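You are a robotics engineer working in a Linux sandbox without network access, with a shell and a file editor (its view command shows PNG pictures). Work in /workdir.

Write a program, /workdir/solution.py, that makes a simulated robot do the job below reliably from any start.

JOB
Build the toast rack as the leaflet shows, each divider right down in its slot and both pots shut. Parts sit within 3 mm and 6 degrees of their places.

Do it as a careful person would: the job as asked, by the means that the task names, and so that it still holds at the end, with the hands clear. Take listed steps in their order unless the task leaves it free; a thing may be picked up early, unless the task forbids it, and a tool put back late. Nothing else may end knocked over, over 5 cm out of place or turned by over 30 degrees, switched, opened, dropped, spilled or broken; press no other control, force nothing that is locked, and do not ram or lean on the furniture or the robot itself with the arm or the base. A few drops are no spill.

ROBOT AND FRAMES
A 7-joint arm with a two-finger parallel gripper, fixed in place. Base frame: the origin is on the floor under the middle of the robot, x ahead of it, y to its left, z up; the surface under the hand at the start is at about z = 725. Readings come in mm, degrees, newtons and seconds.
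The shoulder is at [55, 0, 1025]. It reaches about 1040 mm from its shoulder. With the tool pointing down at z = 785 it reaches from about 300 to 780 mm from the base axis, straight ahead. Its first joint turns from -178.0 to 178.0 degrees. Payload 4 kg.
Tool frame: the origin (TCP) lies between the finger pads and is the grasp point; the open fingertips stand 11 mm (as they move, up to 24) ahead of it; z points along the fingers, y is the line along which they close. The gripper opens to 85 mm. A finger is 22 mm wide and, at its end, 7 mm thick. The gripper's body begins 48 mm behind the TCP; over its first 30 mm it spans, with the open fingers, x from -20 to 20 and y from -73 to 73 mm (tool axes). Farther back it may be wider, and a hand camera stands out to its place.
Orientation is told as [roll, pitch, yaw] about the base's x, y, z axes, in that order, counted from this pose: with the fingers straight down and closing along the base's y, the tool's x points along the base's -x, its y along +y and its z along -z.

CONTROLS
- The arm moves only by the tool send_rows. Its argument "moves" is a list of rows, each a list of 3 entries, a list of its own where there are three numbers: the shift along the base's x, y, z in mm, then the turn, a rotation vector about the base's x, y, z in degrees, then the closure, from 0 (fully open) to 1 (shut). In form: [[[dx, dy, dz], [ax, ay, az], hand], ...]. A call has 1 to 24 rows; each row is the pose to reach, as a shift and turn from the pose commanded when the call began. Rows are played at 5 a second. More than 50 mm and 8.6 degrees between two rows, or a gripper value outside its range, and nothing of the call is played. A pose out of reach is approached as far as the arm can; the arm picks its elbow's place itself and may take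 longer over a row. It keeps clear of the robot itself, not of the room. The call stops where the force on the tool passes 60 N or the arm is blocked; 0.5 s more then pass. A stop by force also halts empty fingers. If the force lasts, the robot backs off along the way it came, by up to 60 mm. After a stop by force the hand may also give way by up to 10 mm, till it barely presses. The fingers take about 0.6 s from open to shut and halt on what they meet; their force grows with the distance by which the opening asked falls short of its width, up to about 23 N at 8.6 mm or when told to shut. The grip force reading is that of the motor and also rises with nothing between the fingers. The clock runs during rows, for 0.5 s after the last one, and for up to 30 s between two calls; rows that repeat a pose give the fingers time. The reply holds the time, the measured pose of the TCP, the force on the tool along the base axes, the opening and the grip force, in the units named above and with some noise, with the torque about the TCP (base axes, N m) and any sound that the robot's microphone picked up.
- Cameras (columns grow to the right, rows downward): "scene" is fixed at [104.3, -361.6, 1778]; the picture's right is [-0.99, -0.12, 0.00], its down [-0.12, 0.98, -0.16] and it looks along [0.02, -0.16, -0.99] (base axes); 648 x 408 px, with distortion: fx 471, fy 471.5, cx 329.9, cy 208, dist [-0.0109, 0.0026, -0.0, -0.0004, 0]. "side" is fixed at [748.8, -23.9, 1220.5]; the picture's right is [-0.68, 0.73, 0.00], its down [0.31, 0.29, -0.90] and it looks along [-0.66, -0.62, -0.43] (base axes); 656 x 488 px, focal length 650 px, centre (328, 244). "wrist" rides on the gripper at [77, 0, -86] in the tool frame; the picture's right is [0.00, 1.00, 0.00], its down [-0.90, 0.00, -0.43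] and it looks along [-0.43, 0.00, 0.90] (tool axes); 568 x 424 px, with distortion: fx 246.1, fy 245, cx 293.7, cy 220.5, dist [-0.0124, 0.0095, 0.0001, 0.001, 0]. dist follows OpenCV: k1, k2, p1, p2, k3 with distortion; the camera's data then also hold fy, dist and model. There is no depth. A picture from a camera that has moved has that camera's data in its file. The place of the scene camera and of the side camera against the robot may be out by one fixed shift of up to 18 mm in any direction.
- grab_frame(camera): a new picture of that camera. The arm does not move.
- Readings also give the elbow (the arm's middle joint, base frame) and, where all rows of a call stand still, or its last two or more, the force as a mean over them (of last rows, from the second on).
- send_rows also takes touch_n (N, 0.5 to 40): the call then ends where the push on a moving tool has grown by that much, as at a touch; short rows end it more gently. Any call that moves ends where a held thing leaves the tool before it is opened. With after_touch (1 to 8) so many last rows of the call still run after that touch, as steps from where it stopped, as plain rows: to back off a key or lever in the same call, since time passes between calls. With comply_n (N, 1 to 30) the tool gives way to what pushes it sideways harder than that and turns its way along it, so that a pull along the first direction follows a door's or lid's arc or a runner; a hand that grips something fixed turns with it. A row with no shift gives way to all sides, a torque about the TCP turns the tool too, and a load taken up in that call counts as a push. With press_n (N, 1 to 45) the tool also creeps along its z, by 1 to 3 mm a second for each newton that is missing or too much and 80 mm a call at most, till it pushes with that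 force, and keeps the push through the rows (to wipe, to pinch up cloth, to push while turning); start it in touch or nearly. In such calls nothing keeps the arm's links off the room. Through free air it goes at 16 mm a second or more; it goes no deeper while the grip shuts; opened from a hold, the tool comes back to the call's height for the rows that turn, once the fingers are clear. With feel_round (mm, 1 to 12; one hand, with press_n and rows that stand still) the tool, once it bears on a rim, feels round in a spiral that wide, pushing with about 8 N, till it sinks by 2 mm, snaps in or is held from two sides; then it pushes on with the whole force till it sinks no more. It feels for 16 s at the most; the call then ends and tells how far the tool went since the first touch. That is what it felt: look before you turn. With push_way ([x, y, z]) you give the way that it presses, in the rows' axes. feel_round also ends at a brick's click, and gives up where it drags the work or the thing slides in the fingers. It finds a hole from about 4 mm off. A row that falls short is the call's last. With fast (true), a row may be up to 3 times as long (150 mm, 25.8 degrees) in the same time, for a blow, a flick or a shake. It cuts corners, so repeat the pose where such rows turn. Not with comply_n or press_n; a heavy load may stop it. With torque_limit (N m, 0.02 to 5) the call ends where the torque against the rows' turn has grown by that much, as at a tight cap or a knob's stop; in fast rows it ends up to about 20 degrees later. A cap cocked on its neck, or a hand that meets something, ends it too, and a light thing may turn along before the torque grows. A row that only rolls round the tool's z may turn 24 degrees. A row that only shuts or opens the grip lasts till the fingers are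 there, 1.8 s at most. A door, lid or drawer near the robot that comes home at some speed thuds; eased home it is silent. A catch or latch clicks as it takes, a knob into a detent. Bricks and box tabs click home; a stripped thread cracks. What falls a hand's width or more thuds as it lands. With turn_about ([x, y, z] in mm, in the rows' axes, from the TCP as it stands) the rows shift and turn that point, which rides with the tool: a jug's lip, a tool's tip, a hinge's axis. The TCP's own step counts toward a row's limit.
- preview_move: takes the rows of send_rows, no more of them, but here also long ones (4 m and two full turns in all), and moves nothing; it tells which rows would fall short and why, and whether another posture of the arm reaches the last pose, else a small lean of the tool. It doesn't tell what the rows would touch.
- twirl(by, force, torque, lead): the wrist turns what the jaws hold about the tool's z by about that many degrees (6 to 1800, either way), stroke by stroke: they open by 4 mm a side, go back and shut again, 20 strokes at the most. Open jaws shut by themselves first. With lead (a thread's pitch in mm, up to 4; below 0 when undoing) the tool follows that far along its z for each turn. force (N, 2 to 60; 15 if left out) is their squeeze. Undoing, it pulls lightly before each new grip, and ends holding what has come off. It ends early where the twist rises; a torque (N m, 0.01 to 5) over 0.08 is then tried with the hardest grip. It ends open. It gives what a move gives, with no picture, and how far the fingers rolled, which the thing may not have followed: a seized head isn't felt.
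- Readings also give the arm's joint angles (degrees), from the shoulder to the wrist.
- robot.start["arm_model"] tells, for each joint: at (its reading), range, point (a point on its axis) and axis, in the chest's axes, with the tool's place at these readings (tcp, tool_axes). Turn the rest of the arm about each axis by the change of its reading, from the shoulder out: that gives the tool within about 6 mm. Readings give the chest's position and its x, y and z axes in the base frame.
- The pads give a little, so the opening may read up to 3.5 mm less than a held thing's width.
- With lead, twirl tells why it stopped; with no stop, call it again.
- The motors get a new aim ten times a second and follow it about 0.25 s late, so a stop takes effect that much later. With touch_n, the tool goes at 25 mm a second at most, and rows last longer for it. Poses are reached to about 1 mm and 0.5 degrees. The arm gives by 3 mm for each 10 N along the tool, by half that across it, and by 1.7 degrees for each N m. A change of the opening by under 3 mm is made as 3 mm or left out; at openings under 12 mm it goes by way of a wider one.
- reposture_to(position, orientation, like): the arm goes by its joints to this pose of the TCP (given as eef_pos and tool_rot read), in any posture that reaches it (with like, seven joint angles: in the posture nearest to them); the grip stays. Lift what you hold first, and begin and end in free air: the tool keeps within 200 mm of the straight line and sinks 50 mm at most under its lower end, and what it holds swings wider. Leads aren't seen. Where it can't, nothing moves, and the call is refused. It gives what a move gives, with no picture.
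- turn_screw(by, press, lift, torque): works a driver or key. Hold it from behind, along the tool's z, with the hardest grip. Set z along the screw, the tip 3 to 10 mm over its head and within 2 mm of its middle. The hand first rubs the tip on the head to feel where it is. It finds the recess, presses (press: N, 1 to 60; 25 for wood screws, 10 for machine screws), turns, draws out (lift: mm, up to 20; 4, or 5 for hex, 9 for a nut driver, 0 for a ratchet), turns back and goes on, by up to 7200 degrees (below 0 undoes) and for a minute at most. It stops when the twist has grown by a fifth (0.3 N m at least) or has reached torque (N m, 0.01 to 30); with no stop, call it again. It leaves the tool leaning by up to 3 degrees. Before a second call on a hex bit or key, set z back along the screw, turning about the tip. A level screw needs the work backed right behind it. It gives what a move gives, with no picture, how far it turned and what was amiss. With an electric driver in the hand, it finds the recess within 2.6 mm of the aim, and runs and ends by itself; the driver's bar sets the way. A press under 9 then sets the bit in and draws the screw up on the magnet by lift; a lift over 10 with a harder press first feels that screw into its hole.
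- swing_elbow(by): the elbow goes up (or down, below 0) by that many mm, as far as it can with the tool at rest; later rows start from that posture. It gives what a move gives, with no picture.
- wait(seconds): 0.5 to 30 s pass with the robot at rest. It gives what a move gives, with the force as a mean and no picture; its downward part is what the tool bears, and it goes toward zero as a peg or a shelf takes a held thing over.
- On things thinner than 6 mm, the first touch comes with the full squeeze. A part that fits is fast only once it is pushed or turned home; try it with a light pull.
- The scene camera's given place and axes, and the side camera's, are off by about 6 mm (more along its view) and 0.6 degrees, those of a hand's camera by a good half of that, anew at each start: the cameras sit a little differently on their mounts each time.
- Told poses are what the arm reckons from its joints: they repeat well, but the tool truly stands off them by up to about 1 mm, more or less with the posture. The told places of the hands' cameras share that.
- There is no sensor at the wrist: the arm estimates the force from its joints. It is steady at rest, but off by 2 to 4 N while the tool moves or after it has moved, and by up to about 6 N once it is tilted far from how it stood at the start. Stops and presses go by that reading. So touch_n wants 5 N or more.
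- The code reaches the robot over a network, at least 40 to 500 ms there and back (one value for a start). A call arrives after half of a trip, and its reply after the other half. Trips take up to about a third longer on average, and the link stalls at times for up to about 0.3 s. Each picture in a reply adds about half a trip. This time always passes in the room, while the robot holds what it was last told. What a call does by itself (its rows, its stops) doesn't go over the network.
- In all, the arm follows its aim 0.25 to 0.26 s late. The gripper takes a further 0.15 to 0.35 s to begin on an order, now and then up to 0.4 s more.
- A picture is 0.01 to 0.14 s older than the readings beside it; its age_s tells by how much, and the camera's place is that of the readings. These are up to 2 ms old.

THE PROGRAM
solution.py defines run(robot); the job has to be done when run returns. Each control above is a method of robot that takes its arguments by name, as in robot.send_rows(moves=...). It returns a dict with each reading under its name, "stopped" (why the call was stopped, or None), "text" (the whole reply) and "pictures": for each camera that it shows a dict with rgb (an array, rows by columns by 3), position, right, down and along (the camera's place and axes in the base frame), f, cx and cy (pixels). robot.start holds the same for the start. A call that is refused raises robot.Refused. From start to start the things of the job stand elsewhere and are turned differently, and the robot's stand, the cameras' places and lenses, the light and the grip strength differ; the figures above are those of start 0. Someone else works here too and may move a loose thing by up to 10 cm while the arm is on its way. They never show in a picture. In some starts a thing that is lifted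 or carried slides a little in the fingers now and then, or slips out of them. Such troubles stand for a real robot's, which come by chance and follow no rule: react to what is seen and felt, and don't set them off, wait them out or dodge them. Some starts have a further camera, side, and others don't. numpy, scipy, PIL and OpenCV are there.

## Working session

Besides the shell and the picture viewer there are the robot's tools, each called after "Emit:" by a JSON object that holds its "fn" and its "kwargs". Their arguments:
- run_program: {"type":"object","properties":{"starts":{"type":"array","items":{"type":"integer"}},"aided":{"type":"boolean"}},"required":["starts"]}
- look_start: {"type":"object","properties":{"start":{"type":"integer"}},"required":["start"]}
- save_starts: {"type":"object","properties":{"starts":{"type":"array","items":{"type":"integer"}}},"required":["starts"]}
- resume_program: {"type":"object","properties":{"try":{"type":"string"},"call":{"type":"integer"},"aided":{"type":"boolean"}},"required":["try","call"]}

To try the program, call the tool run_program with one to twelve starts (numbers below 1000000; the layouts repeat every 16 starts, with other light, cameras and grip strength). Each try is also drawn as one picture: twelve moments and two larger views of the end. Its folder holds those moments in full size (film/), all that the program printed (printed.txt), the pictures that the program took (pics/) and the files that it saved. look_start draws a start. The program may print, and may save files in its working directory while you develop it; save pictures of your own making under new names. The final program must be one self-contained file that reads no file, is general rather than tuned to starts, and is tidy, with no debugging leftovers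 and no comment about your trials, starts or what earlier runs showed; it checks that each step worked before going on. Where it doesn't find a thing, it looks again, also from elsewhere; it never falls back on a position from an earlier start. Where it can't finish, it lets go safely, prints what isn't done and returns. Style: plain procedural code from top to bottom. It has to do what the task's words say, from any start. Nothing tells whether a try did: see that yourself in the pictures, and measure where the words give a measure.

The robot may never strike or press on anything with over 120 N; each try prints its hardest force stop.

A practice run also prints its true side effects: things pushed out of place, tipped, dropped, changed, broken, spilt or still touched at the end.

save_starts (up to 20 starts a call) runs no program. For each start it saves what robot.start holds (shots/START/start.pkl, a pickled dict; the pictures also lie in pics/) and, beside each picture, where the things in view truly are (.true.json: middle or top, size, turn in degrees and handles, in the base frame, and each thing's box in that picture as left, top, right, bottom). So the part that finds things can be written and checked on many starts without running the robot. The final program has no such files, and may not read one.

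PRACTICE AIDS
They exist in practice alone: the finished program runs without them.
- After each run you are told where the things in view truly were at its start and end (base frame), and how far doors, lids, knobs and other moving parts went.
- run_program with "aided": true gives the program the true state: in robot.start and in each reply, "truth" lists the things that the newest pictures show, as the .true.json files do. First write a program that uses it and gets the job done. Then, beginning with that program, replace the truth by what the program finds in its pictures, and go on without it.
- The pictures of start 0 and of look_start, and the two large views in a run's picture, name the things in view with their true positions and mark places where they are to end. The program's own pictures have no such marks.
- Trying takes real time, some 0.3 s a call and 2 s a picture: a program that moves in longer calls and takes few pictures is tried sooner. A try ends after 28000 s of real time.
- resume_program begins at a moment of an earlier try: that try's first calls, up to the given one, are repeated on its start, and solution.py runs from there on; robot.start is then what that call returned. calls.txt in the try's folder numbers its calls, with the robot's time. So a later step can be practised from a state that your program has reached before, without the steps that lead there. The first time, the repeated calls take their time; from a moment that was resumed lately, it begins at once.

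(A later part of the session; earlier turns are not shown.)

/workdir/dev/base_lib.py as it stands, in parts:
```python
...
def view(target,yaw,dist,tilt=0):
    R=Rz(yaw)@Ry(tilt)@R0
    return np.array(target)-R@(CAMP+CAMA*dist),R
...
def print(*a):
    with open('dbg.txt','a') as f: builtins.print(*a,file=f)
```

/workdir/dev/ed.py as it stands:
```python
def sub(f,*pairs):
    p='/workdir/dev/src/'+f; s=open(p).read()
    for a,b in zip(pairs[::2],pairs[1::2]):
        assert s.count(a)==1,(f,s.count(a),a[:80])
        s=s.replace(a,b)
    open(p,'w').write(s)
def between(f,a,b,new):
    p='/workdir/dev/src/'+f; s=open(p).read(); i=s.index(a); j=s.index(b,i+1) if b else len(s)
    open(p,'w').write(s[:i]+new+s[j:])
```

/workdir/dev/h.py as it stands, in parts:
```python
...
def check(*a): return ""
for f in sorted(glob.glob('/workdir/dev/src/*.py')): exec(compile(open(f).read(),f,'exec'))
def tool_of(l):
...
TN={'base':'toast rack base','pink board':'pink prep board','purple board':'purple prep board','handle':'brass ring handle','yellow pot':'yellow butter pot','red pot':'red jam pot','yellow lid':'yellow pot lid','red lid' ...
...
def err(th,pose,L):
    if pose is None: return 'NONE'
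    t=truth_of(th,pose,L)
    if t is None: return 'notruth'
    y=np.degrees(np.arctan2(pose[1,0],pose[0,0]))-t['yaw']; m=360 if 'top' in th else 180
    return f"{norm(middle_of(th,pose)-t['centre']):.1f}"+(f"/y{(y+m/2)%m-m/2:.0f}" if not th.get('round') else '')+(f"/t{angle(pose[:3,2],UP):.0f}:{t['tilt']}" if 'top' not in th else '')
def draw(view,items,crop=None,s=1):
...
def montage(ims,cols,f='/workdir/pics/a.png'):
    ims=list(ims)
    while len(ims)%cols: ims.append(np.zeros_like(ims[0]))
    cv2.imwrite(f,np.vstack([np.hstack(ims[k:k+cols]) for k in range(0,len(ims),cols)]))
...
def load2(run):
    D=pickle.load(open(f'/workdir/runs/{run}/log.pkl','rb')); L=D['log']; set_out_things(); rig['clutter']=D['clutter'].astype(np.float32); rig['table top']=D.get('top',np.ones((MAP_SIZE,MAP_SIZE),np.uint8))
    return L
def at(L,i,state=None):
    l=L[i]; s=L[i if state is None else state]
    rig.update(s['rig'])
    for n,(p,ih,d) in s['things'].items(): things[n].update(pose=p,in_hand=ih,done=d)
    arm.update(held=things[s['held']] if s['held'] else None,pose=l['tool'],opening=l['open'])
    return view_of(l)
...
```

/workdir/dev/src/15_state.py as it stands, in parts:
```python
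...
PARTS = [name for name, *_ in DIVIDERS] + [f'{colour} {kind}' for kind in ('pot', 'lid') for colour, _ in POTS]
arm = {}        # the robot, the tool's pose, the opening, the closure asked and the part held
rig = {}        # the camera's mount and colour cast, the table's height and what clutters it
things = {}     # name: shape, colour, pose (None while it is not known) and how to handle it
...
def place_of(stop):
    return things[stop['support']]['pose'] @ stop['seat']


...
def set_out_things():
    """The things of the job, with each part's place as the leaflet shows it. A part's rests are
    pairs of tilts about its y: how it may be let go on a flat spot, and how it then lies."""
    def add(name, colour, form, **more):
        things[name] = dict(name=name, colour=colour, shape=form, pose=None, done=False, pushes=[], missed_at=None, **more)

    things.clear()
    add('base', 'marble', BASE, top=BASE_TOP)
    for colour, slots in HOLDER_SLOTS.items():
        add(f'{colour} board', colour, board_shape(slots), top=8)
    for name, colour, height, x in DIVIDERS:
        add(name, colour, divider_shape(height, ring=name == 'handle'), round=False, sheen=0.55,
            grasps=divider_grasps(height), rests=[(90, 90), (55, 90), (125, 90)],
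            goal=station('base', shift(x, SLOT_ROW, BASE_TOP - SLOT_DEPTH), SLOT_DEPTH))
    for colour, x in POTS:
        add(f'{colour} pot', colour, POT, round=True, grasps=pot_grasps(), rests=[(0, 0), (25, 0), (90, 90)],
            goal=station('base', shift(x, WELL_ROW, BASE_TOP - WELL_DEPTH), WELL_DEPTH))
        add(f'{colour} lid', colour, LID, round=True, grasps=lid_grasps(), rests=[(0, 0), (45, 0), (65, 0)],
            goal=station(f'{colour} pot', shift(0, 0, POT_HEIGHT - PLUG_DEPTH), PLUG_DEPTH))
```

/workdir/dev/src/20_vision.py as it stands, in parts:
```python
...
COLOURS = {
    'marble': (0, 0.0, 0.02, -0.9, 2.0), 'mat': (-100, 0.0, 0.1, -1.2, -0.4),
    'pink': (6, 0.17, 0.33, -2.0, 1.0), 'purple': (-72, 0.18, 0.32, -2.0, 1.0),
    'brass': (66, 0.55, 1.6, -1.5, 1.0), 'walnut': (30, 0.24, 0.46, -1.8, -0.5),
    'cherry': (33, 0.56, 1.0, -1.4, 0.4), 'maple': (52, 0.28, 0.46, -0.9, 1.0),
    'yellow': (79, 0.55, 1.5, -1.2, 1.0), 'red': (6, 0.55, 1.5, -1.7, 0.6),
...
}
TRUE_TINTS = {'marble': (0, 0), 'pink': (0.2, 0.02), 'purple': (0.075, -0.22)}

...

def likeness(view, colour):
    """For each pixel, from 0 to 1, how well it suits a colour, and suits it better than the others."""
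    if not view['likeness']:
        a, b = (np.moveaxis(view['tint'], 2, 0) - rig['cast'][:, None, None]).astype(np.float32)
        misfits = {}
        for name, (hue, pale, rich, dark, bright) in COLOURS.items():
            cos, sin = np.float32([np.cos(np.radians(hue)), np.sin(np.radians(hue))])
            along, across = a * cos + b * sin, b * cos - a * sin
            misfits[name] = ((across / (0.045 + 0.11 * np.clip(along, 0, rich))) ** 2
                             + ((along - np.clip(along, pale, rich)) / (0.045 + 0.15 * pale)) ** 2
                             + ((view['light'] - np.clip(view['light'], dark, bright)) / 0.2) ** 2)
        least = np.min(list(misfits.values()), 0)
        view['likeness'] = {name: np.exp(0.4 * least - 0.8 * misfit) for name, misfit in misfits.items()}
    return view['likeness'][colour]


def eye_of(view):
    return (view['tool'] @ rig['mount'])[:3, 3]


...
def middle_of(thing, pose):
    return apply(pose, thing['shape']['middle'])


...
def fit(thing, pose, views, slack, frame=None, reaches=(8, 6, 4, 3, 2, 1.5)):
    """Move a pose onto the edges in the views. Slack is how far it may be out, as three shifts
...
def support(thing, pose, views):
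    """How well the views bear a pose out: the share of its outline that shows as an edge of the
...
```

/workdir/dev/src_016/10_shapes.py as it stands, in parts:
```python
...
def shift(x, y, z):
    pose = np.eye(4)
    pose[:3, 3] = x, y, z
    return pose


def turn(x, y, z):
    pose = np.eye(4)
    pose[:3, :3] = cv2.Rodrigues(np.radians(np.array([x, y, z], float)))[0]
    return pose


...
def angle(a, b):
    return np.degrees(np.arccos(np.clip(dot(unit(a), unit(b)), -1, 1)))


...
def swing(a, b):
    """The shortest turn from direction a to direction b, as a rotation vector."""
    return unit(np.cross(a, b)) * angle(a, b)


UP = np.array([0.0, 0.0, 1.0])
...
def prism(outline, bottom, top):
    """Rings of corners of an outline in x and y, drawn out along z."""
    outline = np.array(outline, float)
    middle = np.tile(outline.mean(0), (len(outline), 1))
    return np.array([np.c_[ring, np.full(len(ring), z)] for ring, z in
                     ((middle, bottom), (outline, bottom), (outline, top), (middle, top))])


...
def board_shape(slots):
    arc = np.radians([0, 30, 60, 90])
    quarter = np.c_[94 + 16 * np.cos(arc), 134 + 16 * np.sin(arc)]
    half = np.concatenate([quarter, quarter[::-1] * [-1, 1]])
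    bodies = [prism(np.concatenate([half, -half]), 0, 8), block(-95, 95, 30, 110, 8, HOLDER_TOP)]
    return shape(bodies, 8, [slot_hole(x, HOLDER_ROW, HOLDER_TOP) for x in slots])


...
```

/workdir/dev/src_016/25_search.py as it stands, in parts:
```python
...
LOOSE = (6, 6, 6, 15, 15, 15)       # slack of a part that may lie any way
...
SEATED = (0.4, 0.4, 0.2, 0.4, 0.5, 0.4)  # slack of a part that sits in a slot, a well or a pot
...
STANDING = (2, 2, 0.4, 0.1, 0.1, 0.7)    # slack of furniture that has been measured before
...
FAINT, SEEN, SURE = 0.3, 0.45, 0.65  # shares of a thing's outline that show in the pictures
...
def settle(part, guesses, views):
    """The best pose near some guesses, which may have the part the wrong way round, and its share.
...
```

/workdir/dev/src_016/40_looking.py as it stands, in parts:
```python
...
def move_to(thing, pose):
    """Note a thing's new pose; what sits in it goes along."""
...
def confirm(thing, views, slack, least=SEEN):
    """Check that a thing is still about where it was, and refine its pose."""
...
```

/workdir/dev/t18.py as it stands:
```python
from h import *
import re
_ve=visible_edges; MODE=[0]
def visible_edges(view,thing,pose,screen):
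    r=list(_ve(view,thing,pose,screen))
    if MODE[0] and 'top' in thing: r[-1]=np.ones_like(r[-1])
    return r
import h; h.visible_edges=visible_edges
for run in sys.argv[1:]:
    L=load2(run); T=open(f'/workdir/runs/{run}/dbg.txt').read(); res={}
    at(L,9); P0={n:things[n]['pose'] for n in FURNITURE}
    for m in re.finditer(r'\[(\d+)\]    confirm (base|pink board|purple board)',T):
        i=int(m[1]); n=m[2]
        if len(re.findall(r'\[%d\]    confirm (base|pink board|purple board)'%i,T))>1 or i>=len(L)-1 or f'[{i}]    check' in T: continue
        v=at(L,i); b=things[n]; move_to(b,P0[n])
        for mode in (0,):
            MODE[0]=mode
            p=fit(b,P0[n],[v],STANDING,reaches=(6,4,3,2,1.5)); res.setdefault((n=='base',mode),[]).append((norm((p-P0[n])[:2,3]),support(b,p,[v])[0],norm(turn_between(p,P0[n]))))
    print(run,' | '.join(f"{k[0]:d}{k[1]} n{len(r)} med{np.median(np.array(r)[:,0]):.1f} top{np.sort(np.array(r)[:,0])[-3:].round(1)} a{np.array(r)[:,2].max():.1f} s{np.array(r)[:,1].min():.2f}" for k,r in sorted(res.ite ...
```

View /workdir/pics/a.png

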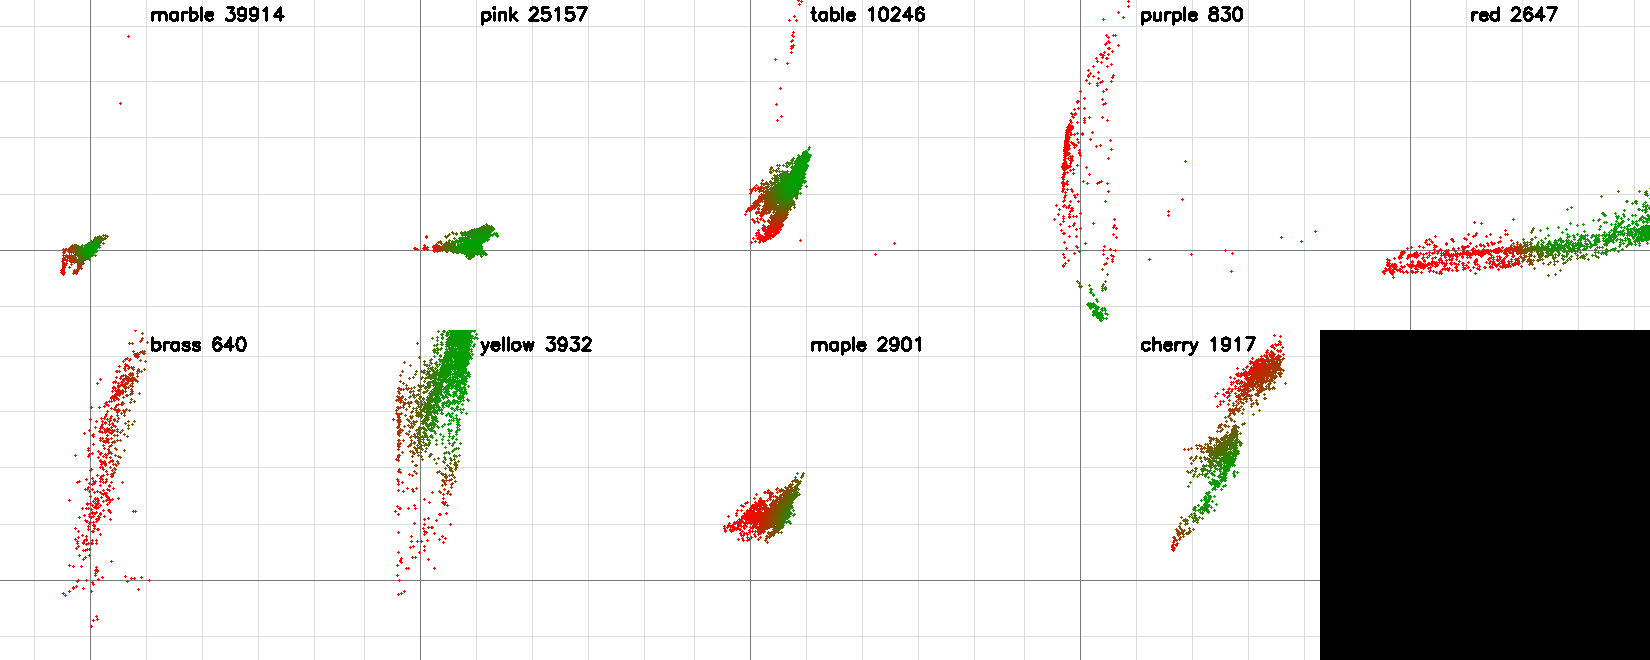

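```bash
cd /workdir/dev; export OMP_NUM_THREADS=1 OPENBLAS_NUM_THREADS=1; rm -rf src_017; cp -r src src_017; python - <<'E'
from ed import *
sub('10_shapes.py',"prism(np.concatenate([half, -half]), 0, 8)","prism(np.concatenate([half, -half]), 2.8, 8)")
between('20_vision.py','def likeness(','def eye_of','''def misfit(view, hue, pale, rich, dark, bright):
    """How far each pixel lies from a range of colours."""
    a, b = (np.moveaxis(view['tint'], 2, 0) - rig['cast'][:, None, None]).astype(np.float32)
    cos, sin = np.float32([np.cos(np.radians(hue)), np.sin(np.radians(hue))])
    along, across = a * cos + b * sin, b * cos - a * sin
    return ((across / (0.045 + 0.11 * np.clip(along, 0, rich))) ** 2
            + ((along - np.clip(along, pale, rich)) / (0.045 + 0.15 * pale)) ** 2
            + ((view['light'] - np.clip(view['light'], dark, bright)) / 0.2) ** 2)


def likeness(view, colour):
    """For each pixel, from 0 to 1, how well it suits a colour, and suits it better than the others."""
    if not view['likeness']:
        misfits = {name: misfit(view, *ranges) for name, ranges in COLOURS.items()}
        too_dim = (np.maximum(222 - view['rgb'][..., 0], 0) / 12) ** 2
        for name, ranges in IN_GLARE.items():
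            misfits[name] = np.minimum(misfits[name], misfit(view, *ranges) + too_dim)
        least = np.min(list(misfits.values()), 0)
        view['likeness'] = {name: np.exp(0.4 * least - 0.8 * value) for name, value in misfits.items()}
    return view['likeness'][colour]


''')
sub('20_vision.py',"TRUE_TINTS =","""IN_GLARE = {
    'brass': (80, 0.25, 0.9, -0.4, 2.0), 'cherry': (49, 0.6, 1.1, -0.4, 1.0), 'maple': (86, 0.2, 0.27, 0.0, 2.0),
    'yellow': (96, 0.3, 0.9, -0.4, 2.0), 'table': (72, 0.1, 0.25, 0.0, 1.0),
}
TRUE_TINTS =""")
E
cat > t20.py <<'E'
# replay all inspections: t20.py tag prefix...   (SRC env picks the source dir)
from h import *
import re
res=[]
for d in sorted(sum([glob.glob(f'/workdir/runs/{p}*') for p in sys.argv[2:]],[])):
    run=d.split('/')[-1]; L=load2(run); T=open(d+'/dbg.txt').read()
    for m in re.finditer(r'\[(\d+)\]    inspect ([a-z ]+) \[([^\]]*)\] \[([^\]]*)\]',T):
        i=int(m[1]); n=m[2]; th=things[n]
        if not th['round']: continue
        V=[at(L,k,i) for k in (i-2,i-1,i)]
        p=th['pose']
        c=np.array(m[3].split(),float)
        if p is None or norm(middle_of(th,p)-c)>10: p=shift(*c)@turn(*swing(UP,np.array(m[4].split(),float)))@shift(*-th['shape']['middle'])
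        ts=[t for k in (i-2,i-1,i) for t in L[k]['truth'] or [] if t['name']==TN[n] and norm(t['centre']-c)<15]
        if not ts: continue
        pose,share=settle(th,[p,fit(th,p,V,LOOSE,reaches=(14,12,10,8))],V)
        res.append((run,i,n,norm(middle_of(th,pose)-ts[0]['centre']),angle(pose[:3,2],UP),ts[0]['tilt'],share))
pickle.dump(res,open(f'r20_{sys.argv[1]}.pkl','wb'))
for n in PARTS[7:]:
    s=np.array([r[3:] for r in res if r[2]==n]); print(n,len(s),'err',np.percentile(s[:,0],[50,90,100]),'share',np.percentile(s[:,3],[0,10,50]))
for r in res:
    if abs(r[4]-r[5])>12 or r[3]>3.5 or r[6]<0.55: print(r[:3],np.array(r[3:]))
E
sed -i "s#glob.glob('/workdir/dev/src/\*.py')#glob.glob('/workdir/dev/'+os.environ.get('SRC','src')+'/*.py')#" h.py
(SRC=src_017 python t20.py old 014 015 016 017 > o1.txt 2>&1 &) ; time python t20.py new 014 015 016 017 > o2.txt 2>&1; sleep 5; cat o1.txt; echo; cat o2.txt
```

```text
yellow pot 47 err [0.91 1.76 3.32] share [0.41 0.6  0.76]
red pot 29 err [0.74 1.47 2.54] share [0.66 0.68 0.79]
yellow lid 29 err [1.23 2.08 3.23] share [0.7  0.71 0.77]
red lid 31 err [1.24 2.38 3.43] share [0.59 0.64 0.73]
('017_start7', 194, 'yellow pot') [  1.67 175.7    0.     0.58]
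('017_start7', 199, 'yellow pot') [ 0.56 88.27 90.    0.5 ]
('017_start7', 208, 'yellow pot') [ 0.51 88.11 90.    0.5 ]
('017_start7', 302, 'yellow pot') [  0.48 178.08 180.     0.41]
('017_start8', 184, 'yellow pot') [ 2.28 10.54  0.    0.52]

yellow pot 47 err [0.92 1.71 3.36] share [0.43 0.63 0.77]
red pot 29 err [0.76 1.49 2.54] share [0.66 0.67 0.79]
yellow lid 29 err [1.24 2.09 3.23] share [0.7  0.71 0.77]
red lid 31 err [1.24 2.39 3.43] share [0.59 0.64 0.73]
('016_start14', 91, 'yellow pot') [0.68 0.01 0.   0.55]
('017_start7', 302, 'yellow pot') [  0.49 178.04 180.     0.43]
('017_start8', 184, 'yellow pot') [ 2.27 10.65  0.    0.53]
real	4m49.796s
user	4m42.887s
sys	0m3.146s
```

```bash
cd /workdir/dev; export OMP_NUM_THREADS=1 OPENBLAS_NUM_THREADS=1; cat > z9.py <<'E'
from h import *
import re
ims=[];ls=[]
for a in sys.argv[1:]:
    run,i=a.split(':'); i=int(i); L=load2(run); T=open(f'/workdir/runs/{run}/dbg.txt').read()
    m=re.search(r'\[(%d)\]    inspect ([a-z ]+) \[([^\]]*)\] \[([^\]]*)\]'%i,T); th=things[m[2]]
    V=[at(L,k,i) for k in (i-2,i-1,i)]; c=np.array(m[3].split(),float)
    p=shift(*c)@turn(*swing(UP,np.array(m[4].split(),float)))@shift(*-th['shape']['middle'])
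    pose,share=settle(th,[p],V); print(a,share,middle_of(th,pose),[t for t in L[i]['truth'] if t['name']==TN[m[2]]][0]['centre'])
    for v in V:
        ims.append(draw(v,[(th,pose)],(c,190),2))
        w=dict(v,picture=dict(v['picture'],rgb=cv2.cvtColor((likeness(v,th['colour'])*255).astype(np.uint8),cv2.COLOR_GRAY2BGR)))
        ls.append(draw(w,[],(c,190),2))
montage(ims+ls,len(ims))
E
python z9.py 017_start7:302 017_start8:184 016_start14:91
```

```text
017_start7:302 0.4428395347113136 [-269.91 -473.47  750.96] [-270.0, -473.0, 751.0]
017_start8:184 0.5285431244697619 [ 209.29 -454.5   745.1 ] [210.0, -455.0, 743.0]
016_start14:91 0.6090642476539957 [ 135.67 -510.82  751.02] [136.0, -511.0, 751.0]
```

View /workdir/pics/a.png

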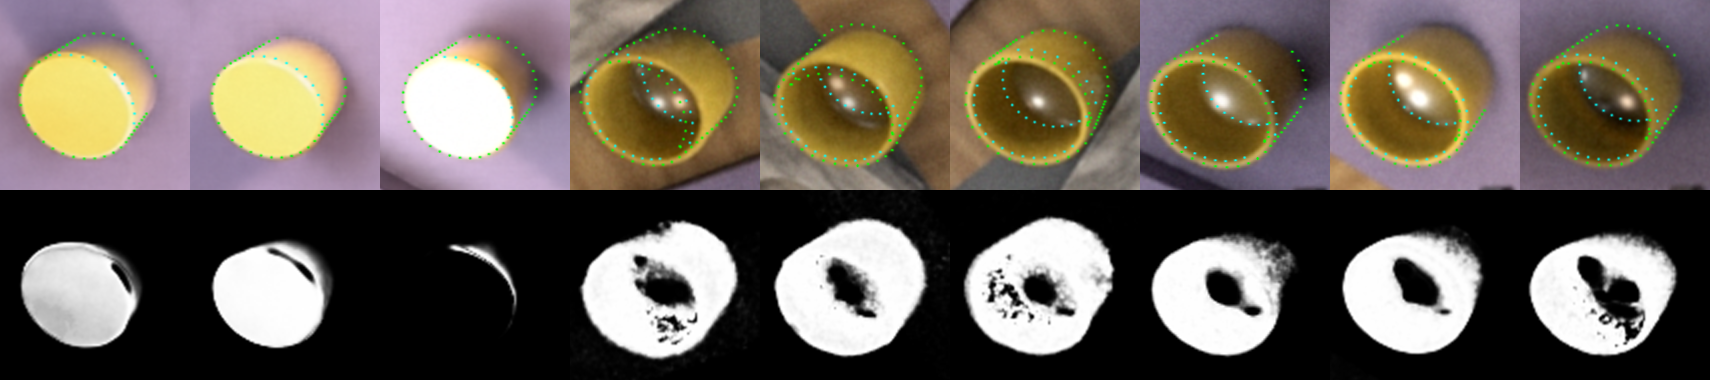

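```bash
cd /workdir/dev; export OMP_NUM_THREADS=1 OPENBLAS_NUM_THREADS=1; R="017_start2 017_start7 017_start8 017_start1 016_start13"; (SRC=src_017 python t18.py $R > o1.txt 2>&1 &); python t18.py $R > o2.txt 2>&1; sleep 3; cat o1.txt o2.txt; grep -E '^\[(3[4-9]|4[0-7])\]' ../runs/017_start8/dbg.txt | grep -v 'confirm [bp]' | cut -c1-220
```

```text
017_start2 00 n64 med1.4 top[1.9 2.  2.3] a0.6 s0.53 | 10 n28 med0.4 top[1.  1.2 1.3] a0.3 s0.60
017_start7 00 n93 med1.3 top[1.8 1.8 1.8] a0.2 s0.66 | 10 n28 med0.4 top[0.7 0.7 0.9] a0.4 s0.48
017_start8 00 n7 med0.9 top[1.  2.  2.9] a0.3 s0.39 | 10 n31 med0.7 top[1.4 1.6 1.9] a0.4 s0.52
017_start1 00 n7 med0.8 top[1.  1.6 1.9] a0.1 s0.79 | 10 n24 med0.8 top[1.2 2.1 2.1] a0.3 s0.50
016_start13 00 n7 med0.8 top[0.8 1.  1.2] a0.1 s0.79 | 10 n25 med0.7 top[1.3 1.6 1.6] a0.3 s0.59
017_start2 00 n64 med0.8 top[1. 1. 1.] a0.4 s0.60 | 10 n28 med0.4 top[1.  1.2 1.3] a0.3 s0.61
017_start7 00 n93 med0.9 top[1.1 1.2 1.2] a0.2 s0.67 | 10 n28 med0.4 top[0.7 0.7 0.9] a0.3 s0.47
017_start8 00 n7 med0.9 top[1.  2.  2.9] a0.3 s0.39 | 10 n31 med0.7 top[1.4 1.6 1.9] a0.4 s0.52
017_start1 00 n7 med0.8 top[1.  1.6 1.9] a0.1 s0.79 | 10 n24 med0.8 top[1.2 2.1 2.1] a0.3 s0.50
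016_start13 00 n7 med0.8 top[0.8 1.  1.2] a0.1 s0.79 | 10 n25 med0.7 top[1.3 1.6 1.6] a0.3 s0.59
[34]    search handle [ 164.3 -576.3  757.7] [ 169.8 -572.4  748.3] [ 0.5  0.9 -0.1] 0.8580700766279773
[37]    inspect handle [ 170.4 -571.7  748.6] [ 0.5  0.9 -0.1] 0.66 <[-0.6  1.3  1.6] t95:94>
[37]    grasps handle False 0 []
[37]    grasps handle True 10 [18.6 19.  19.5 19.5]
[37]    grasp 18.6 78 [-14.9 -17.5 143.9] 72
[38]    confirm handle [0.5 1.5 0.9] [ 0.5  0.7 -0.4] 0.67 <[-0.9  2.4  0.6] t95:94>
[38]    gripped 0.0 52 [-0.1 -0.3  0. ]
[38]    halt 360.9 None [ 2.4  1.  -5.4] [-0.4, -0.5, -0.1] [-82.6, 46.0, 13.5, 88.6, -44.1, 39.5, 5.6]
[38] -- handle False
[41]    inspect handle [ 174.6 -573.4  749.3] [ 0.2  1.  -0.2] 0.62 <[-1.4  1.6  1.3] t100:99>
[41]    grasps handle False 0 []
[41]    grasps handle True 6 [18.7 19.3 21.2 21.5]
[41]    grasp 18.7 70 [-12.4 -15.2 158.7] 77.4
[42]    confirm handle [1.2 0.9 0.9] [ 0.4  0.2 -0.1] 0.77 <[-1.6  2.3  0.1] t99:99>
[42]    gripped 0.0 57.4 [-0.3  0.7  1.4]
[42]    halt 407.5 None [ 1.7  1.7 -4.7] [-0.7, 1.3, -0.7] [-80.4, 42.5, 9.5, 95.8, -38.0, 34.9, 17.4]
[42] -- handle False
[45]    inspect handle [ 178.4 -576.1  749.3] [ 0.3  1.  -0.2] 0.62 <[-1.6  0.9  1.3] t99:99>
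[45]    grasps handle False 0 []
[45]    grasps handle True 8 [20.9 20.9 21.1 21.7]
[45]    grasp 20.9 77 [  6.8 -20.  159.8] 72
[46]    confirm handle [-0.2  1.   0.7] [-0.3  0.1 -0.5] 0.68 <[-1.8  1.6  0.8] t99:99>
[46]    gripped 52.4 52 [-0.3 -0.4 -0.6]
[46]    place 14.2 purple board [30.  -8.4 81.5] [-0.  -0.8 -0.6] [ -9.6 -11.5 227.2]
[47]    grip 0.75 0.79 75 81 [-0.5 -0.   0.2] [-0.2 -0.1  0.7] | [-1.2 -0.1  1.5] [-0.6 -0.4  1.1] <[-2.6  2.2  0.8] t125:124> <[-3.   2.6 -0.5] t125:124>
[47]    lowered -8.2 [ 0.3 -0.5] 52.4
[47] -- handle False
```

```bash
cd /workdir/dev; grep -E '^\[(5[7-9]|[6-9][0-9]|1[0-3][0-9])\]' ../runs/017_start8/dbg.txt | grep -v -E 'confirm [bp]|search| grip ' | cut -c1-170; echo; grep -E '^\[(14[6-9]|1[5-9][0-9])\]' ../runs/017_start2/dbg.txt | grep -v -E 'confirm [bp]| grip ' | cut -c1-170
```

```text
[57]    confirm left tall divider [0.4 0.2 0. ] [ 0.1 -0.1  0. ] 0.8 <[-2.  -1.4  0.4] t0:0>
[57]    gripped 57.2 57.4 [-0.1 -0.7  0.3]
[57]    place 0.3 base [-25.   36.5   8.5] [0. 0. 1.] [ -7.3   3.7 294.7]
[57]    chaos left tall divider 5 16 [ 528.8 -255.5  913.1]
[58]    abandon left tall divider 0.0
[58] -- left tall divider False
[67]    inspect left tall divider [ 521.6 -258.9  786.2] [-0.1  0.2  1. ] 0.4 <[ 7.6  9.1 -3.8] t10:13>
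[70]    inspect left tall divider [ 593.6 -221.3  780.4] [0. 0. 1.] 0.35 <[79.6 46.7 -9.6] t1:13>
[79]    inspect left tall divider [ 514.4 -267.7  788.1] [-0.1 -0.2  1. ] 0.65 <[ 0.4  0.3 -1.9] t12:13>
[79]    push 7.3 180 [ 557.3 -285.5  849.7] [  0.    0.  178.9]
[79] -- left tall divider False
[82]    inspect left tall divider [ 512.4 -263.9  786.5] [ 0.2  0.2 -1. ] 0.53 <[-6.6 -3.9 -1.5] t162:37>
[91]    inspect left tall divider [ 519.6 -258.8  790.6] [-0.5 -0.3  0.8] 0.63 <[0.6 1.2 2.6] t37:37>
[94]    inspect left tall divider [ 593.5 -221.2  780.5] [0. 0. 1.] 0.36 <[74.5 38.8 -7.5] t1:37>
[94]    grasps left tall divider False 12 [3.5 4.6 5.3 6.1]
[94]    grasp 3.5 68 [-12.3 -15.2 269. ] 72
[95]    confirm left tall divider [ 2.2 -1.5 -0.1] [-0.5  0.7 -0.1] 0.75 <[-0.7  0.4  1.3] t36:37>
[95]    gripped 0.0 52 [ 0.2 -0.   0.2]
[95] -- left tall divider False
[98]    inspect left tall divider [ 520.4 -263.8  787.1] [-0.4 -0.3  0.9] 0.46 <[-17.6  13.2  -1.9] t31:19>
[107]    inspect left tall divider [ 639.8 -172.5  791. ] [-0.3 -0.1  1. ] 0.35 <[101.8 104.5   2. ] t16:19>
[110]    inspect left tall divider [ 543.2 -270.   781.7] [-0.1 -0.2  1. ] 0.43 <[ 5.2  7.  -7.3] t10:19>
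[113]    inspect left tall divider [ 593.1 -221.4  780.5] [0. 0. 1.] 0.33 <[55.1 55.6 -8.5] t1:19>
[122]    inspect left tall divider [ 537.9 -276.5  787.7] [-0.1 -0.3  0.9] 0.67 <[-0.1  0.5 -1.3] t19:19>
[122]    grasps left tall divider False 0 []
[122]    grasps left tall divider True 0 []
[122]    push 8.6 150 [ 569.7 -307.4  851.4] [ -6.2 -10.3 150. ]
[122]    halt 1084.5 stopped in row 10: the force on the tool changed by as much  [ 21.3 -14.4   7.6] [-0.6, 0.1, 1.0] 
[122] -- left tall divider False
[125]    inspect left tall divider [ 531.6 -279.2  786.9] [-0.2 -0.3  0.9] 0.76 <[ 0.6 -0.2 -2.1] t22:22>
[125]    grasps left tall divider False 0 []
[125]    grasps left tall divider True 0 []
[125]    push 9.8 120 [ 537.7 -318.9  850.7] [-12.9 -20.3 241. ]
[125]    halt 1123.7 stopped in row 13: the force on the tool changed by as much  [ 5.  -8.4  6.3] [-1.5, -0.5, -1.4] 
[125] -- left tall divider False
[128]    inspect left tall divider [ 530.8 -279.8  787. ] [-0.2 -0.3  0.9] 0.73 <[-0.2  0.2 -2. ] t21:21>
[128]    grasps left tall divider False 0 []
[128]    grasps left tall divider True 0 []
[128]    push 11.9 90 [ 507.9 -305.3  849.2] [  0.   0. 182.]
[128] -- left tall divider False
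[131]    inspect left tall divider [ 527.5 -273.1  778.7] [-0.7  0.7 -0. ] 0.38 <[-12.5  -4.1 -12.3] t91:0>
[134]    inspect left tall divider [ 538.9 -269.8  792.9] [-0.  0.  1.] 0.63 <[-1.1 -0.8  1.9] t0:0>
[134]    grasps left tall divider False 34 [1.7 2.8 3.3 3.4]
[134]    grasp 1.7 25 [ -0.2  -0.3 255.8] 77.4
[135]    confirm left tall divider [-0.6  0.7 -0.3] [ 0.4  0.5 -0.2] 0.7 <[-1.6 -1.1  1.6] t0:0>
[135]    gripped 57.2 57.4 [ 0.6  0.6 -0.2]
[135]    place 0.2 base [-25.   36.5   8.5] [0. 0. 1.] [ -0.1   0.  294.8]
[137]    halt 1246.2 stopped in row 12: the force on the tool changed by as much  [-0.4 -0.2 10. ] [-0.3, 0.3, 0.9] 
[137]    lowered 0.0 [-0.4 -0.2] 57.2
[138]    home 0.81 35 25 <[-1.5 -1.2  1.1] t0:0> <[-1.8 -1.8 -1.3] t1:0>
[138] -- right tall divider True
[138]    grasps right tall divider False 46 [0.5 0.6 0.6 0.6]
[138]    grasp 0.5 25 [  0.1   0.  259.9] 77.4
[139]    confirm right tall divider [0.4 0.  0. ] [-0.  0. -0.] 0.3 <[1.2 2.5 0.2] t0:7>
[139] -- right tall divider False

[146]    confirm right low divider [0.1 0.  0. ] [-0.4  0.3  0.1] 0.89 <[1.1 0.4 0.1] t1:0>
[146]    gripped 57.3 57.4 [-0.3 -0.5  0. ]
[146]    place 1.8 base [75.  36.5  8.5] [0. 0. 1.] [ -9.  -13.2 206. ]
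[146]    chaos right low divider 4 19 [ 324.7 -598.7  836.1]
[147]    abandon right low divider 0.0
[147] -- right low divider False
[153]    search right low divider [ 786.2 -266.8  757.3] [ 797.3 -265.6  732.7] [-0.5  0.3  0.8] 0.0
[153]    search right low divider [ 695.2 -147.8  785.3] [ 727.8 -163.2  729. ] [ 0.7 -0.7  0. ] 0.4013318720448932
[153]    search right low divider [ 429.2 -301.8  743.3] [ 429.8 -299.6  729.1] [-0.7  0.7  0. ] 0.4940406240699608
[153]    search right low divider [ 646.2 -434.8  736.3] [ 645.9 -435.4  729.3] [-0.8  0.6  0. ] 0.21465161069235572
[156]    inspect right low divider [ 431.6 -298.2  723.9] [-0.7  0.7 -0. ] 0.41 <[ 16.6 190.8 -38.1] t93:0>
[159]    inspect right low divider [ 731.  -162.7  726.2] [ 0.6 -0.8  0. ] 0.29 <[316.  326.3 -35.8] t88:0>
[162]    inspect right low divider [ 290.  -404.6  763.6] [-0.  0.  1.] 0.22 <[-125.    84.4    1.6] t0:0>
[168]    search right low divider [ 681.2 -168.8  785.3] [ 704.  -151.2  731.4] [0.6 0.7 0.3] 0.48703209405318953
[168]    search right low divider [ 422.2 -294.8  743.3] [ 427.3 -305.4  728.9] [0.6 0.8 0. ] 0.3748173968669834
[168]    search right low divider [ 177.2 -511.8  764.3] [ 187.  -513.7  762.1] [ 0.9 -0.4  0.1] 0.6513648943549207
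[168]    search right low divider [ 436.2 -287.8  792.3] [ 430.2 -302.7  729.2] [-0.8 -0.5  0. ] 0.3440552260563548
[171]    inspect right low divider [ 186.2 -513.3  762.1] [ 0.9 -0.5  0.1] 0.48 <[1.2 2.7 2.1] t82:85>
[174]    inspect right low divider [ 425.8 -306.6  729.9] [ 0.7 -0.6 -0.2] 0.32 <[ 10.8 182.4 -32.1] t101:0>
[177]    inspect right low divider [ 701.2 -151.2  734.3] [0.6 0.7 0.2] 0.24 <[286.2 337.8 -27.7] t76:0>
[180]    inspect right low divider [ 430.4 -303.   728.4] [-0.8 -0.6 -0. ] 0.32 <[ 15.4 186.  -33.6] t91:0>
[183]    inspect right low divider [ 707.6 -236.1  765.5] [ 0. -0.  1.] 0.31 <[292.6 252.9   3.5] t0:0>
[183]    push 8.1 330 [ 140.4 -486.7  797.2] [  0.    0.  181.9]
[183] -- right low divider False
[186]    inspect right low divider [ 187.9 -514.4  761.5] [-0.9  0.5 -0.1] 0.31 <[-19.1  12.6   1.5] t94:85>
[186]    search right low divider [ 212.2 -532.8  750.3] [ 207.  -527.   761.6] [ 0.9 -0.4  0.1] 0.7763045268267929
[186]    search right low divider [ 275.2 -469.8  750.3] [ 200.6 -523.9  760.7] [-0.9  0.4 -0.1] 0.557658650834359
[186]    search right low divider [ 310.2 -518.8  736.3] [ 278.3 -475.4  729.3] [ 0.6 -0.8 -0. ] 0.0
[186]    search right low divider [ 128.2 -497.8  736.3] [ 121.1 -497.5  729.2] [0.7 0.7 0. ] 0.1948711291629129
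[189]    inspect right low divider [ 206.9 -526.9  762. ] [ 0.9 -0.4  0.1] 0.66 <[-0.1  0.1  2. ] t84:85>
[189]    grasps right low divider False 0 []
[189]    grasps right low divider True 2 [27.1 29.4]
[189]    grasp 27.1 69 [-38.3  13.  315.4] 76.5
[190]    confirm right low divider [0.5 2.6 0.4] [-0.1  0.2 -0. ] 0.83 <[ 0.3 -0.6 -0.6] t85:85>
[190]    gripped 56.2 56.5 [ 1.4 -0.   1.4]
[190]    place 18.4 purple board [-14.5 -35.9  11. ] [ 0.9 -0.5  0. ] [-47.7 -14.9 183.7]
[191]    halt 2025.0 stopped in row 19: the force on the tool changed by as much  [ 0.6 -0.3  6.1] [-5.1, 1.4, -0.2] 
[191]    lowered -3.9 [ 0.6 -0.3] 56.2
[191] -- right low divider False
[194]    inspect right low divider [ 201.4 -594.5  736.9] [-1.  -0.3  0. ] 0.65 <[0.4 0.5 0.9] t90:90>
[194]    grasps right low divider False 6 [7.1 8.3 8.4 9.6]
[194]    grasps right low divider True 37 [7.1 8.3 8.4 9.6]
[194]    grasp 7.1 47 [ 10.7 -33.3  94.1] 72
[195]    confirm right low divider [ 0.5  0.2 -0.1] [-0.1  0.6 -0.2] 0.65 <[0.6 0.4 0.7] t89:90>
[195]    gripped 55.8 52 [0.2 0.3 0.3]
[195]    place 3.9 base [75.  36.5  8.5] [0. 0. 1.] [-30.6 -45.6 207.3]
[197]    halt 2103.8 stopped in row 13: the force on the tool changed by as much  [0.7 0.3 8.1] [-4.7, 3.1, -2.5] 
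[197]    lowered -1.9 [0.7 0.3] 55.8
[198]    home 0.83 43 27 <[-1.4  0.4  0.4] t0:0> <[-1.   0.1 -1.2] t1:0>
[198] -- yellow pot False
```

```bash
cd /workdir/dev; export OMP_NUM_THREADS=1 OPENBLAS_NUM_THREADS=1; cat > z10.py <<'E'
from h import *
for run,st,rng in (('017_start7',60,range(65,80)),('017_start7',60,range(109,120)),('017_start2',55,range(59,72))):
    L=load2(run); P=P0=L[st]['things']['pink board'][0]; out=[]
    for i in rng:
        v=at(L,i); b=things['pink board']
        if not arm['held']: continue
        move_to(b,P); confirm(b,[v],STANDING,FAINT+.05); P=b['pose']
        out.append((inv(P0)@P@shift(72,70,23))[:3,3]-[72,70,23])
    print(run,np.array(out).T.round(1),err(b,P0,L))
E
python z10.py
rm -rf src_x; cp -r src src_x; sed -i "s/round=True, grasps=pot_grasps()/round=True, sheen=0.45, grasps=pot_grasps()/" src_x/15_state.py
(SRC=src_x python t20.py x 014 015 016 017 > o1.txt 2>&1 &) ; python t7.py 0 > o2.txt 2>&1; sleep 20; cat o1.txt; cut -c1-200 o2.txt
```

```text
017_start7 [[-0.7 -0.7 -0.5 -0.6 -0.5 -0.4 -0.6 -0.5 -0.3 -0.6 -0.4 -0.4 -0.6 -0.7 -0.3]
 [-0.4 -0.3 -0.6 -0.6 -0.5 -0.4 -0.4 -0.7 -0.2 -0.4 -0.6 -0.5 -0.3 -0.2 -0.4]
 [ 0.1  0.3  0.3  0.3  0.3  0.2  0.3  0.3  0.3  0.4  0.4  0.4  0.3  0.4  0.4]] 2.0/y-0
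017_start7 [[-0.7 -1.  -0.8 -0.7 -0.8]
 [-0.1 -0.2 -0.6 -0.6 -0.1]
 [ 0.   0.2  0.3  0.4  0.3]] 2.0/y-0
017_start2 [[-0.5 -0.4 -0.7 -0.8 -0.5 -0.5 -0.8 -0.4 -0.8 -0.6 -0.6 -0.5 -0.5]
 [-0.3 -0.1  0.1  0.1 -0.1 -0.2 -0.  -0.2  0.  -0.1 -0.1 -0.1 -0.2]
 [-0.1 -0.2 -0.1 -0.2 -0.3 -0.3 -0.3 -0.4 -0.2 -0.2 -0.1 -0.1 -0.1]] 3.0/y0
yellow pot 47 err [0.93 1.76 3.37] share [0.53 0.69 0.86]
red pot 29 err [0.78 1.49 2.48] share [0.66 0.7  0.79]
yellow lid 29 err [1.24 2.09 3.23] share [0.7  0.71 0.77]
red lid 31 err [1.24 2.39 3.43] share [0.59 0.64 0.73]
('017_start8', 184, 'yellow pot') [ 2.28 10.57  0.    0.53]
009_start32 | 7.4/y-0 | 6.8/y0 | 1.9/y1 s0.88 1.2/y0 s0.89 z726.1 | 2.7/y-0 | 2.4/y1 10.0
       | 0.4/y1/t0:0 s0.73 | 0.4/y-0/t0:0 s0.83 | 0.8/y-0/t0:0 s0.81 | 1.3/y-0/t0:0 s0.81 | 0.8/y1/t0:0 s0.76 | 0.4/y1/t0:0 s0.71 | 0.6/y-0/t0:0 s0.68 3.7
       | 1.8/t0:0 s0.60 (3) | 1.3/t0:0 s0.69 (2) | 1.6/t0:0 s0.71 (2) | 2.1/t0:0 s0.72 (1) 25.8
009_start33 | 9.3/y1 | 4.6/y-1 | 2.0/y-0 s0.93 0.9/y-0 s0.91 z725.3 | 2.7/y0 | 2.0/y-0 6.5
       | 2.2/y-0/t0:0 s0.79 | 0.8/y0/t0:0 s0.84 | 0.8/y0/t0:0 s0.81 | 1.1/y0/t0:0 s0.80 | 1.6/y-0/t0:0 s0.71 | 0.8/y0/t0:0 s0.89 | 1.7/y-0/t0:0 s0.85 4.1
       | 1.3/t15:15 s0.82 (3) | 1.7/t0:0 s0.80 (2) | 2.3/t0:0 s0.79 (2) | 1.2/t0:0 s0.75 (1) 27.0
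009_start34 | 2.1/y0 | 1.9/y0 | 2.0/y0 s0.84 1.1/y0 s0.85 z725.9 | 2.1/y0 | 2.2/y0 7.9
       | 1.1/y0/t0:0 s0.76 | 0.3/y0/t0:0 s0.84 | 0.3/y0/t0:0 s0.83 | 0.9/y0/t0:0 s0.84 | 0.5/y0/t0:0 s0.73 | 0.5/y0/t0:0 s0.78 | 0.7/y0/t0:0 s0.70 3.1
       | 0.2/t0:0 s0.63 (3) | 1.5/t6:0 s0.60 (2) | 0.5/t21:20 s0.78 (2) | 1.4/t0:0 s0.72 (1) 19.7
009_start35 | 5.8/y0 | 5.4/y0 | 2.1/y-0 s0.89 1.0/y-0 s0.90 z725.9 | 2.4/y-0 | 2.0/y-0 7.2
       | 1.1/y-0/t0:0 s0.74 | 0.4/y-0/t0:0 s0.85 | 0.5/y-0/t0:0 s0.82 | 0.8/y-0/t0:0 s0.83 | 1.1/y-0/t0:0 s0.76 | 1.0/y-0/t0:0 s0.79 | 0.5/y-0/t0:0 s0.66 2.8
       | 0.6/t0:0 s0.80 (2) | 1.2/t0:0 s0.63 (2) | 1.1/t22:23 s0.73 (1) | 0.9/t19:19 s0.56 (1) 16.0
009_start36 | 4.0/y-1 | 5.9/y-0 | 0.7/y-0 s0.90 1.2/y-0 s0.90 z725.7 | 2.2/y-0 | 2.5/y0 8.1
       | 0.7/y0/t0:0 s0.69 | 1.1/y-0/t0:0 s0.90 | 0.9/y-0/t0:0 s0.78 | 1.1/y-0/t0:0 s0.85 | 1.4/y0/t0:0 s0.83 | 0.8/y-0/t0:0 s0.84 | 1.0/y0/t0:0 s0.73 3.8
       | 0.7/t2:0 s0.73 (3) | 2.2/t3:0 s0.65 (2) | 0.3/t25:25 s0.70 (2) | 1.1/t0:0 s0.65 (1) 16.0
009_start37 | 2.8/y1 | 6.4/y1 | 2.6/y0 s0.81 1.2/y0 s0.89 z725.1 | 2.2/y1 | 1.7/y0 6.9
       | 1.2/y0/t0:0 s0.71 | 1.5/y1/t0:0 s0.83 | 1.1/y1/t0:0 s0.79 | 1.8/y1/t0:0 s0.87 | 0.8/y0/t0:0 s0.78 | 1.3/y1/t0:0 s0.78 | 1.0/y0/t0:0 s0.77 2.5
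       | 1.2/t0:0 s0.60 (3) | 4.1/t2:0 s0.66 (2) | 1.5/t1:0 s0.74 (2) | 0.7/t0:0 s0.61 (1) 17.7
009_start39 | 3.5/y-0 | 4.2/y0 | 1.5/y-0 s0.77 1.7/y-0 s0.80 z725.6 | 2.4/y-0 | 2.9/y0 8.8
       | 1.3/y0/t0:0 s0.75 | 0.8/y-0/t0:0 s0.86 | 0.9/y-0/t0:0 s0.87 | 1.0/y-0/t0:0 s0.86 | 1.3/y0/t0:0 s0.76 | 0.8/y-0/t0:0 s0.84 | 0.8/y0/t0:0 s0.72 3.5
       | 1.2/t0:0 s0.56 (3) | 2.8/t4:0 s0.64 (2) | 1.5/t0:0 s0.72 (2) | 1.6/t20:20 s0.78 (1) 19.5
009_start40 | 3.1/y0 | 2.1/y0 | 2.3/y-0 s0.84 0.6/y-0 s0.83 z725.1 | 1.8/y0 | 1.7/y0 6.7
       | 1.6/y0/t0:0 s0.80 | 1.0/y0/t0:0 s0.86 | 0.8/y0/t0:0 s0.83 | 0.8/y0/t0:0 s0.90 | 1.1/y0/t0:0 s0.78 | 0.9/y0/t0:0 s0.86 | 1.1/y0/t0:0 s0.79 4.8
       | 2.0/t0:0 s0.65 (2) | 2.5/t5:0 s0.69 (2) | 0.6/t20:20 s0.78 (1) | 0.2/t20:20 s0.79 (1) 18.5
009_start43 | 3.5/y-0 | 3.7/y0 | 1.1/y-0 s0.90 1.4/y-0 s0.90 z725.3 | 2.2/y-0 | 1.7/y0 7.5
       | 1.4/y0/t0:0 s0.75 | 1.2/y-0/t0:0 s0.84 | 1.0/y-0/t0:0 s0.86 | 0.8/y0/t0:0 s0.91 | 1.3/y-0/t0:0 s0.80 | 1.5/y-0/t0:0 s0.82 | 1.2/y0/t0:0 s0.77 2.9
       | 0.6/t17:15 s0.80 (2) | 1.5/t0:0 s0.80 (2) | 1.6/t0:0 s0.67 (1) | 0.4/t24:24 s0.72 (1) 17.5
009_start45 | 4.8/y-0 | 6.5/y0 | 0.8/y-0 s0.91 0.5/y-0 s0.92 z724.9 | 1.5/y-0 | 1.6/y0 8.1
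       | 1.1/y0/t0:0 s0.77 | 1.0/y-0/t0:0 s0.85 | 1.1/y-0/t0:0 s0.84 | 0.5/y-0/t0:0 s0.90 | 0.8/y0/t0:0 s0.77 | 1.1/y-0/t0:0 s0.89 | 0.9/y0/t0:0 s0.83 3.7
       | 1.0/t3:0 s0.62 (4) | 1.7/t5:0 s0.58 (2) | 0.9/t0:0 s0.74 (3) | 0.6/t19:18 s0.73 (1) 25.1
009_start46 | 3.1/y0 | 4.4/y1 | 3.0/y1 s0.87 0.4/y0 s0.90 z725.0 | 1.6/y0 | 1.8/y0 7.6
       | 0.9/y0/t0:0 s0.75 | 0.9/y0/t0:0 s0.89 | 0.8/y0/t0:0 s0.82 | 0.8/y0/t0:0 s0.86 | 1.1/y0/t0:0 s0.84 | 0.8/y0/t0:0 s0.89 | 0.8/y0/t0:0 s0.81 3.5
       | 2.2/t0:0 s0.66 (3) | 1.5/t5:0 s0.71 (2) | 0.8/t20:20 s0.79 (2) | 0.7/t0:0 s0.71 (1) 20.9
009_start47 | 3.0/y-0 | 2.7/y-0 | 1.7/y-0 s0.91 1.1/y0 s0.92 z725.3 | 1.9/y-0 | 2.0/y0 7.4
       | 0.9/y0/t0:0 s0.79 | 0.8/y-0/t0:0 s0.91 | 0.7/y-0/t0:0 s0.84 | 1.0/y0/t0:0 s0.90 | 1.3/y-0/t0:0 s0.85 | 0.5/y0/t0:0 s0.86 | 1.4/y-0/t0:0 s0.81 3.2
       | 0.9/t15:15 s0.85 (3) | 0.8/t0:0 s0.67 (2) | 1.1/t20:20 s0.77 (2) | 0.6/t0:0 s0.72 (1) 18.1
```

```bash
cd /workdir/dev; export OMP_NUM_THREADS=1 OPENBLAS_NUM_THREADS=1; cat > z11.py <<'E'
from h import *
R={}
for d in sorted(glob.glob('/workdir/runs/01[67]_*')):
    run=d.split('/')[-1]; L=load2(run); V=[at(L,k,9) for k in (6,7,8)]; arm['held']=None
    for n in ('yellow pot','red pot'):
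        th=things[n]; keep=th['pose']
        for sh in (.1,.3,.45):
            th['sheen']=sh; p=place_of(th['goal'])
            R.setdefault((n,sh,'well'),[]).append(support(th,fit(th,p,V,SEATED,reaches=(5,4,3,2,1.5)),V)[0])
            R.setdefault((n,sh,'well1'),[]).append(max(support(th,fit(th,p,[v],SEATED,reaches=(5,4,3,2,1.5)),[v])[0] for v in V))
            if sh!=.3: R.setdefault((n,sh,'settle'),[]).append(settle(th,[p],V)[1])
for k,x in R.items(): print(k,np.percentile(x,[50,90,100]))
E
python z11.py
```

```text
('yellow pot', 0.1, 'well') [0.07 0.08 0.09]
('yellow pot', 0.1, 'well1') [0.08 0.1  0.1 ]
('yellow pot', 0.1, 'settle') [0.1  0.13 0.14]
('yellow pot', 0.3, 'well') [0.11 0.12 0.13]
('yellow pot', 0.3, 'well1') [0.12 0.15 0.17]
('yellow pot', 0.45, 'well') [0.13 0.14 0.16]
('yellow pot', 0.45, 'well1') [0.16 0.19 0.21]
('yellow pot', 0.45, 'settle') [0.18 0.27 0.3 ]
('red pot', 0.1, 'well') [0.08 0.1  0.1 ]
('red pot', 0.1, 'well1') [0.09 0.12 0.13]
('red pot', 0.1, 'settle') [0.12 0.14 0.15]
('red pot', 0.3, 'well') [0.11 0.14 0.15]
('red pot', 0.3, 'well1') [0.13 0.15 0.17]
('red pot', 0.45, 'well') [0.14 0.16 0.18]
('red pot', 0.45, 'well1') [0.16 0.18 0.21]
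('red pot', 0.45, 'settle') [0.19 0.32 0.35]
```

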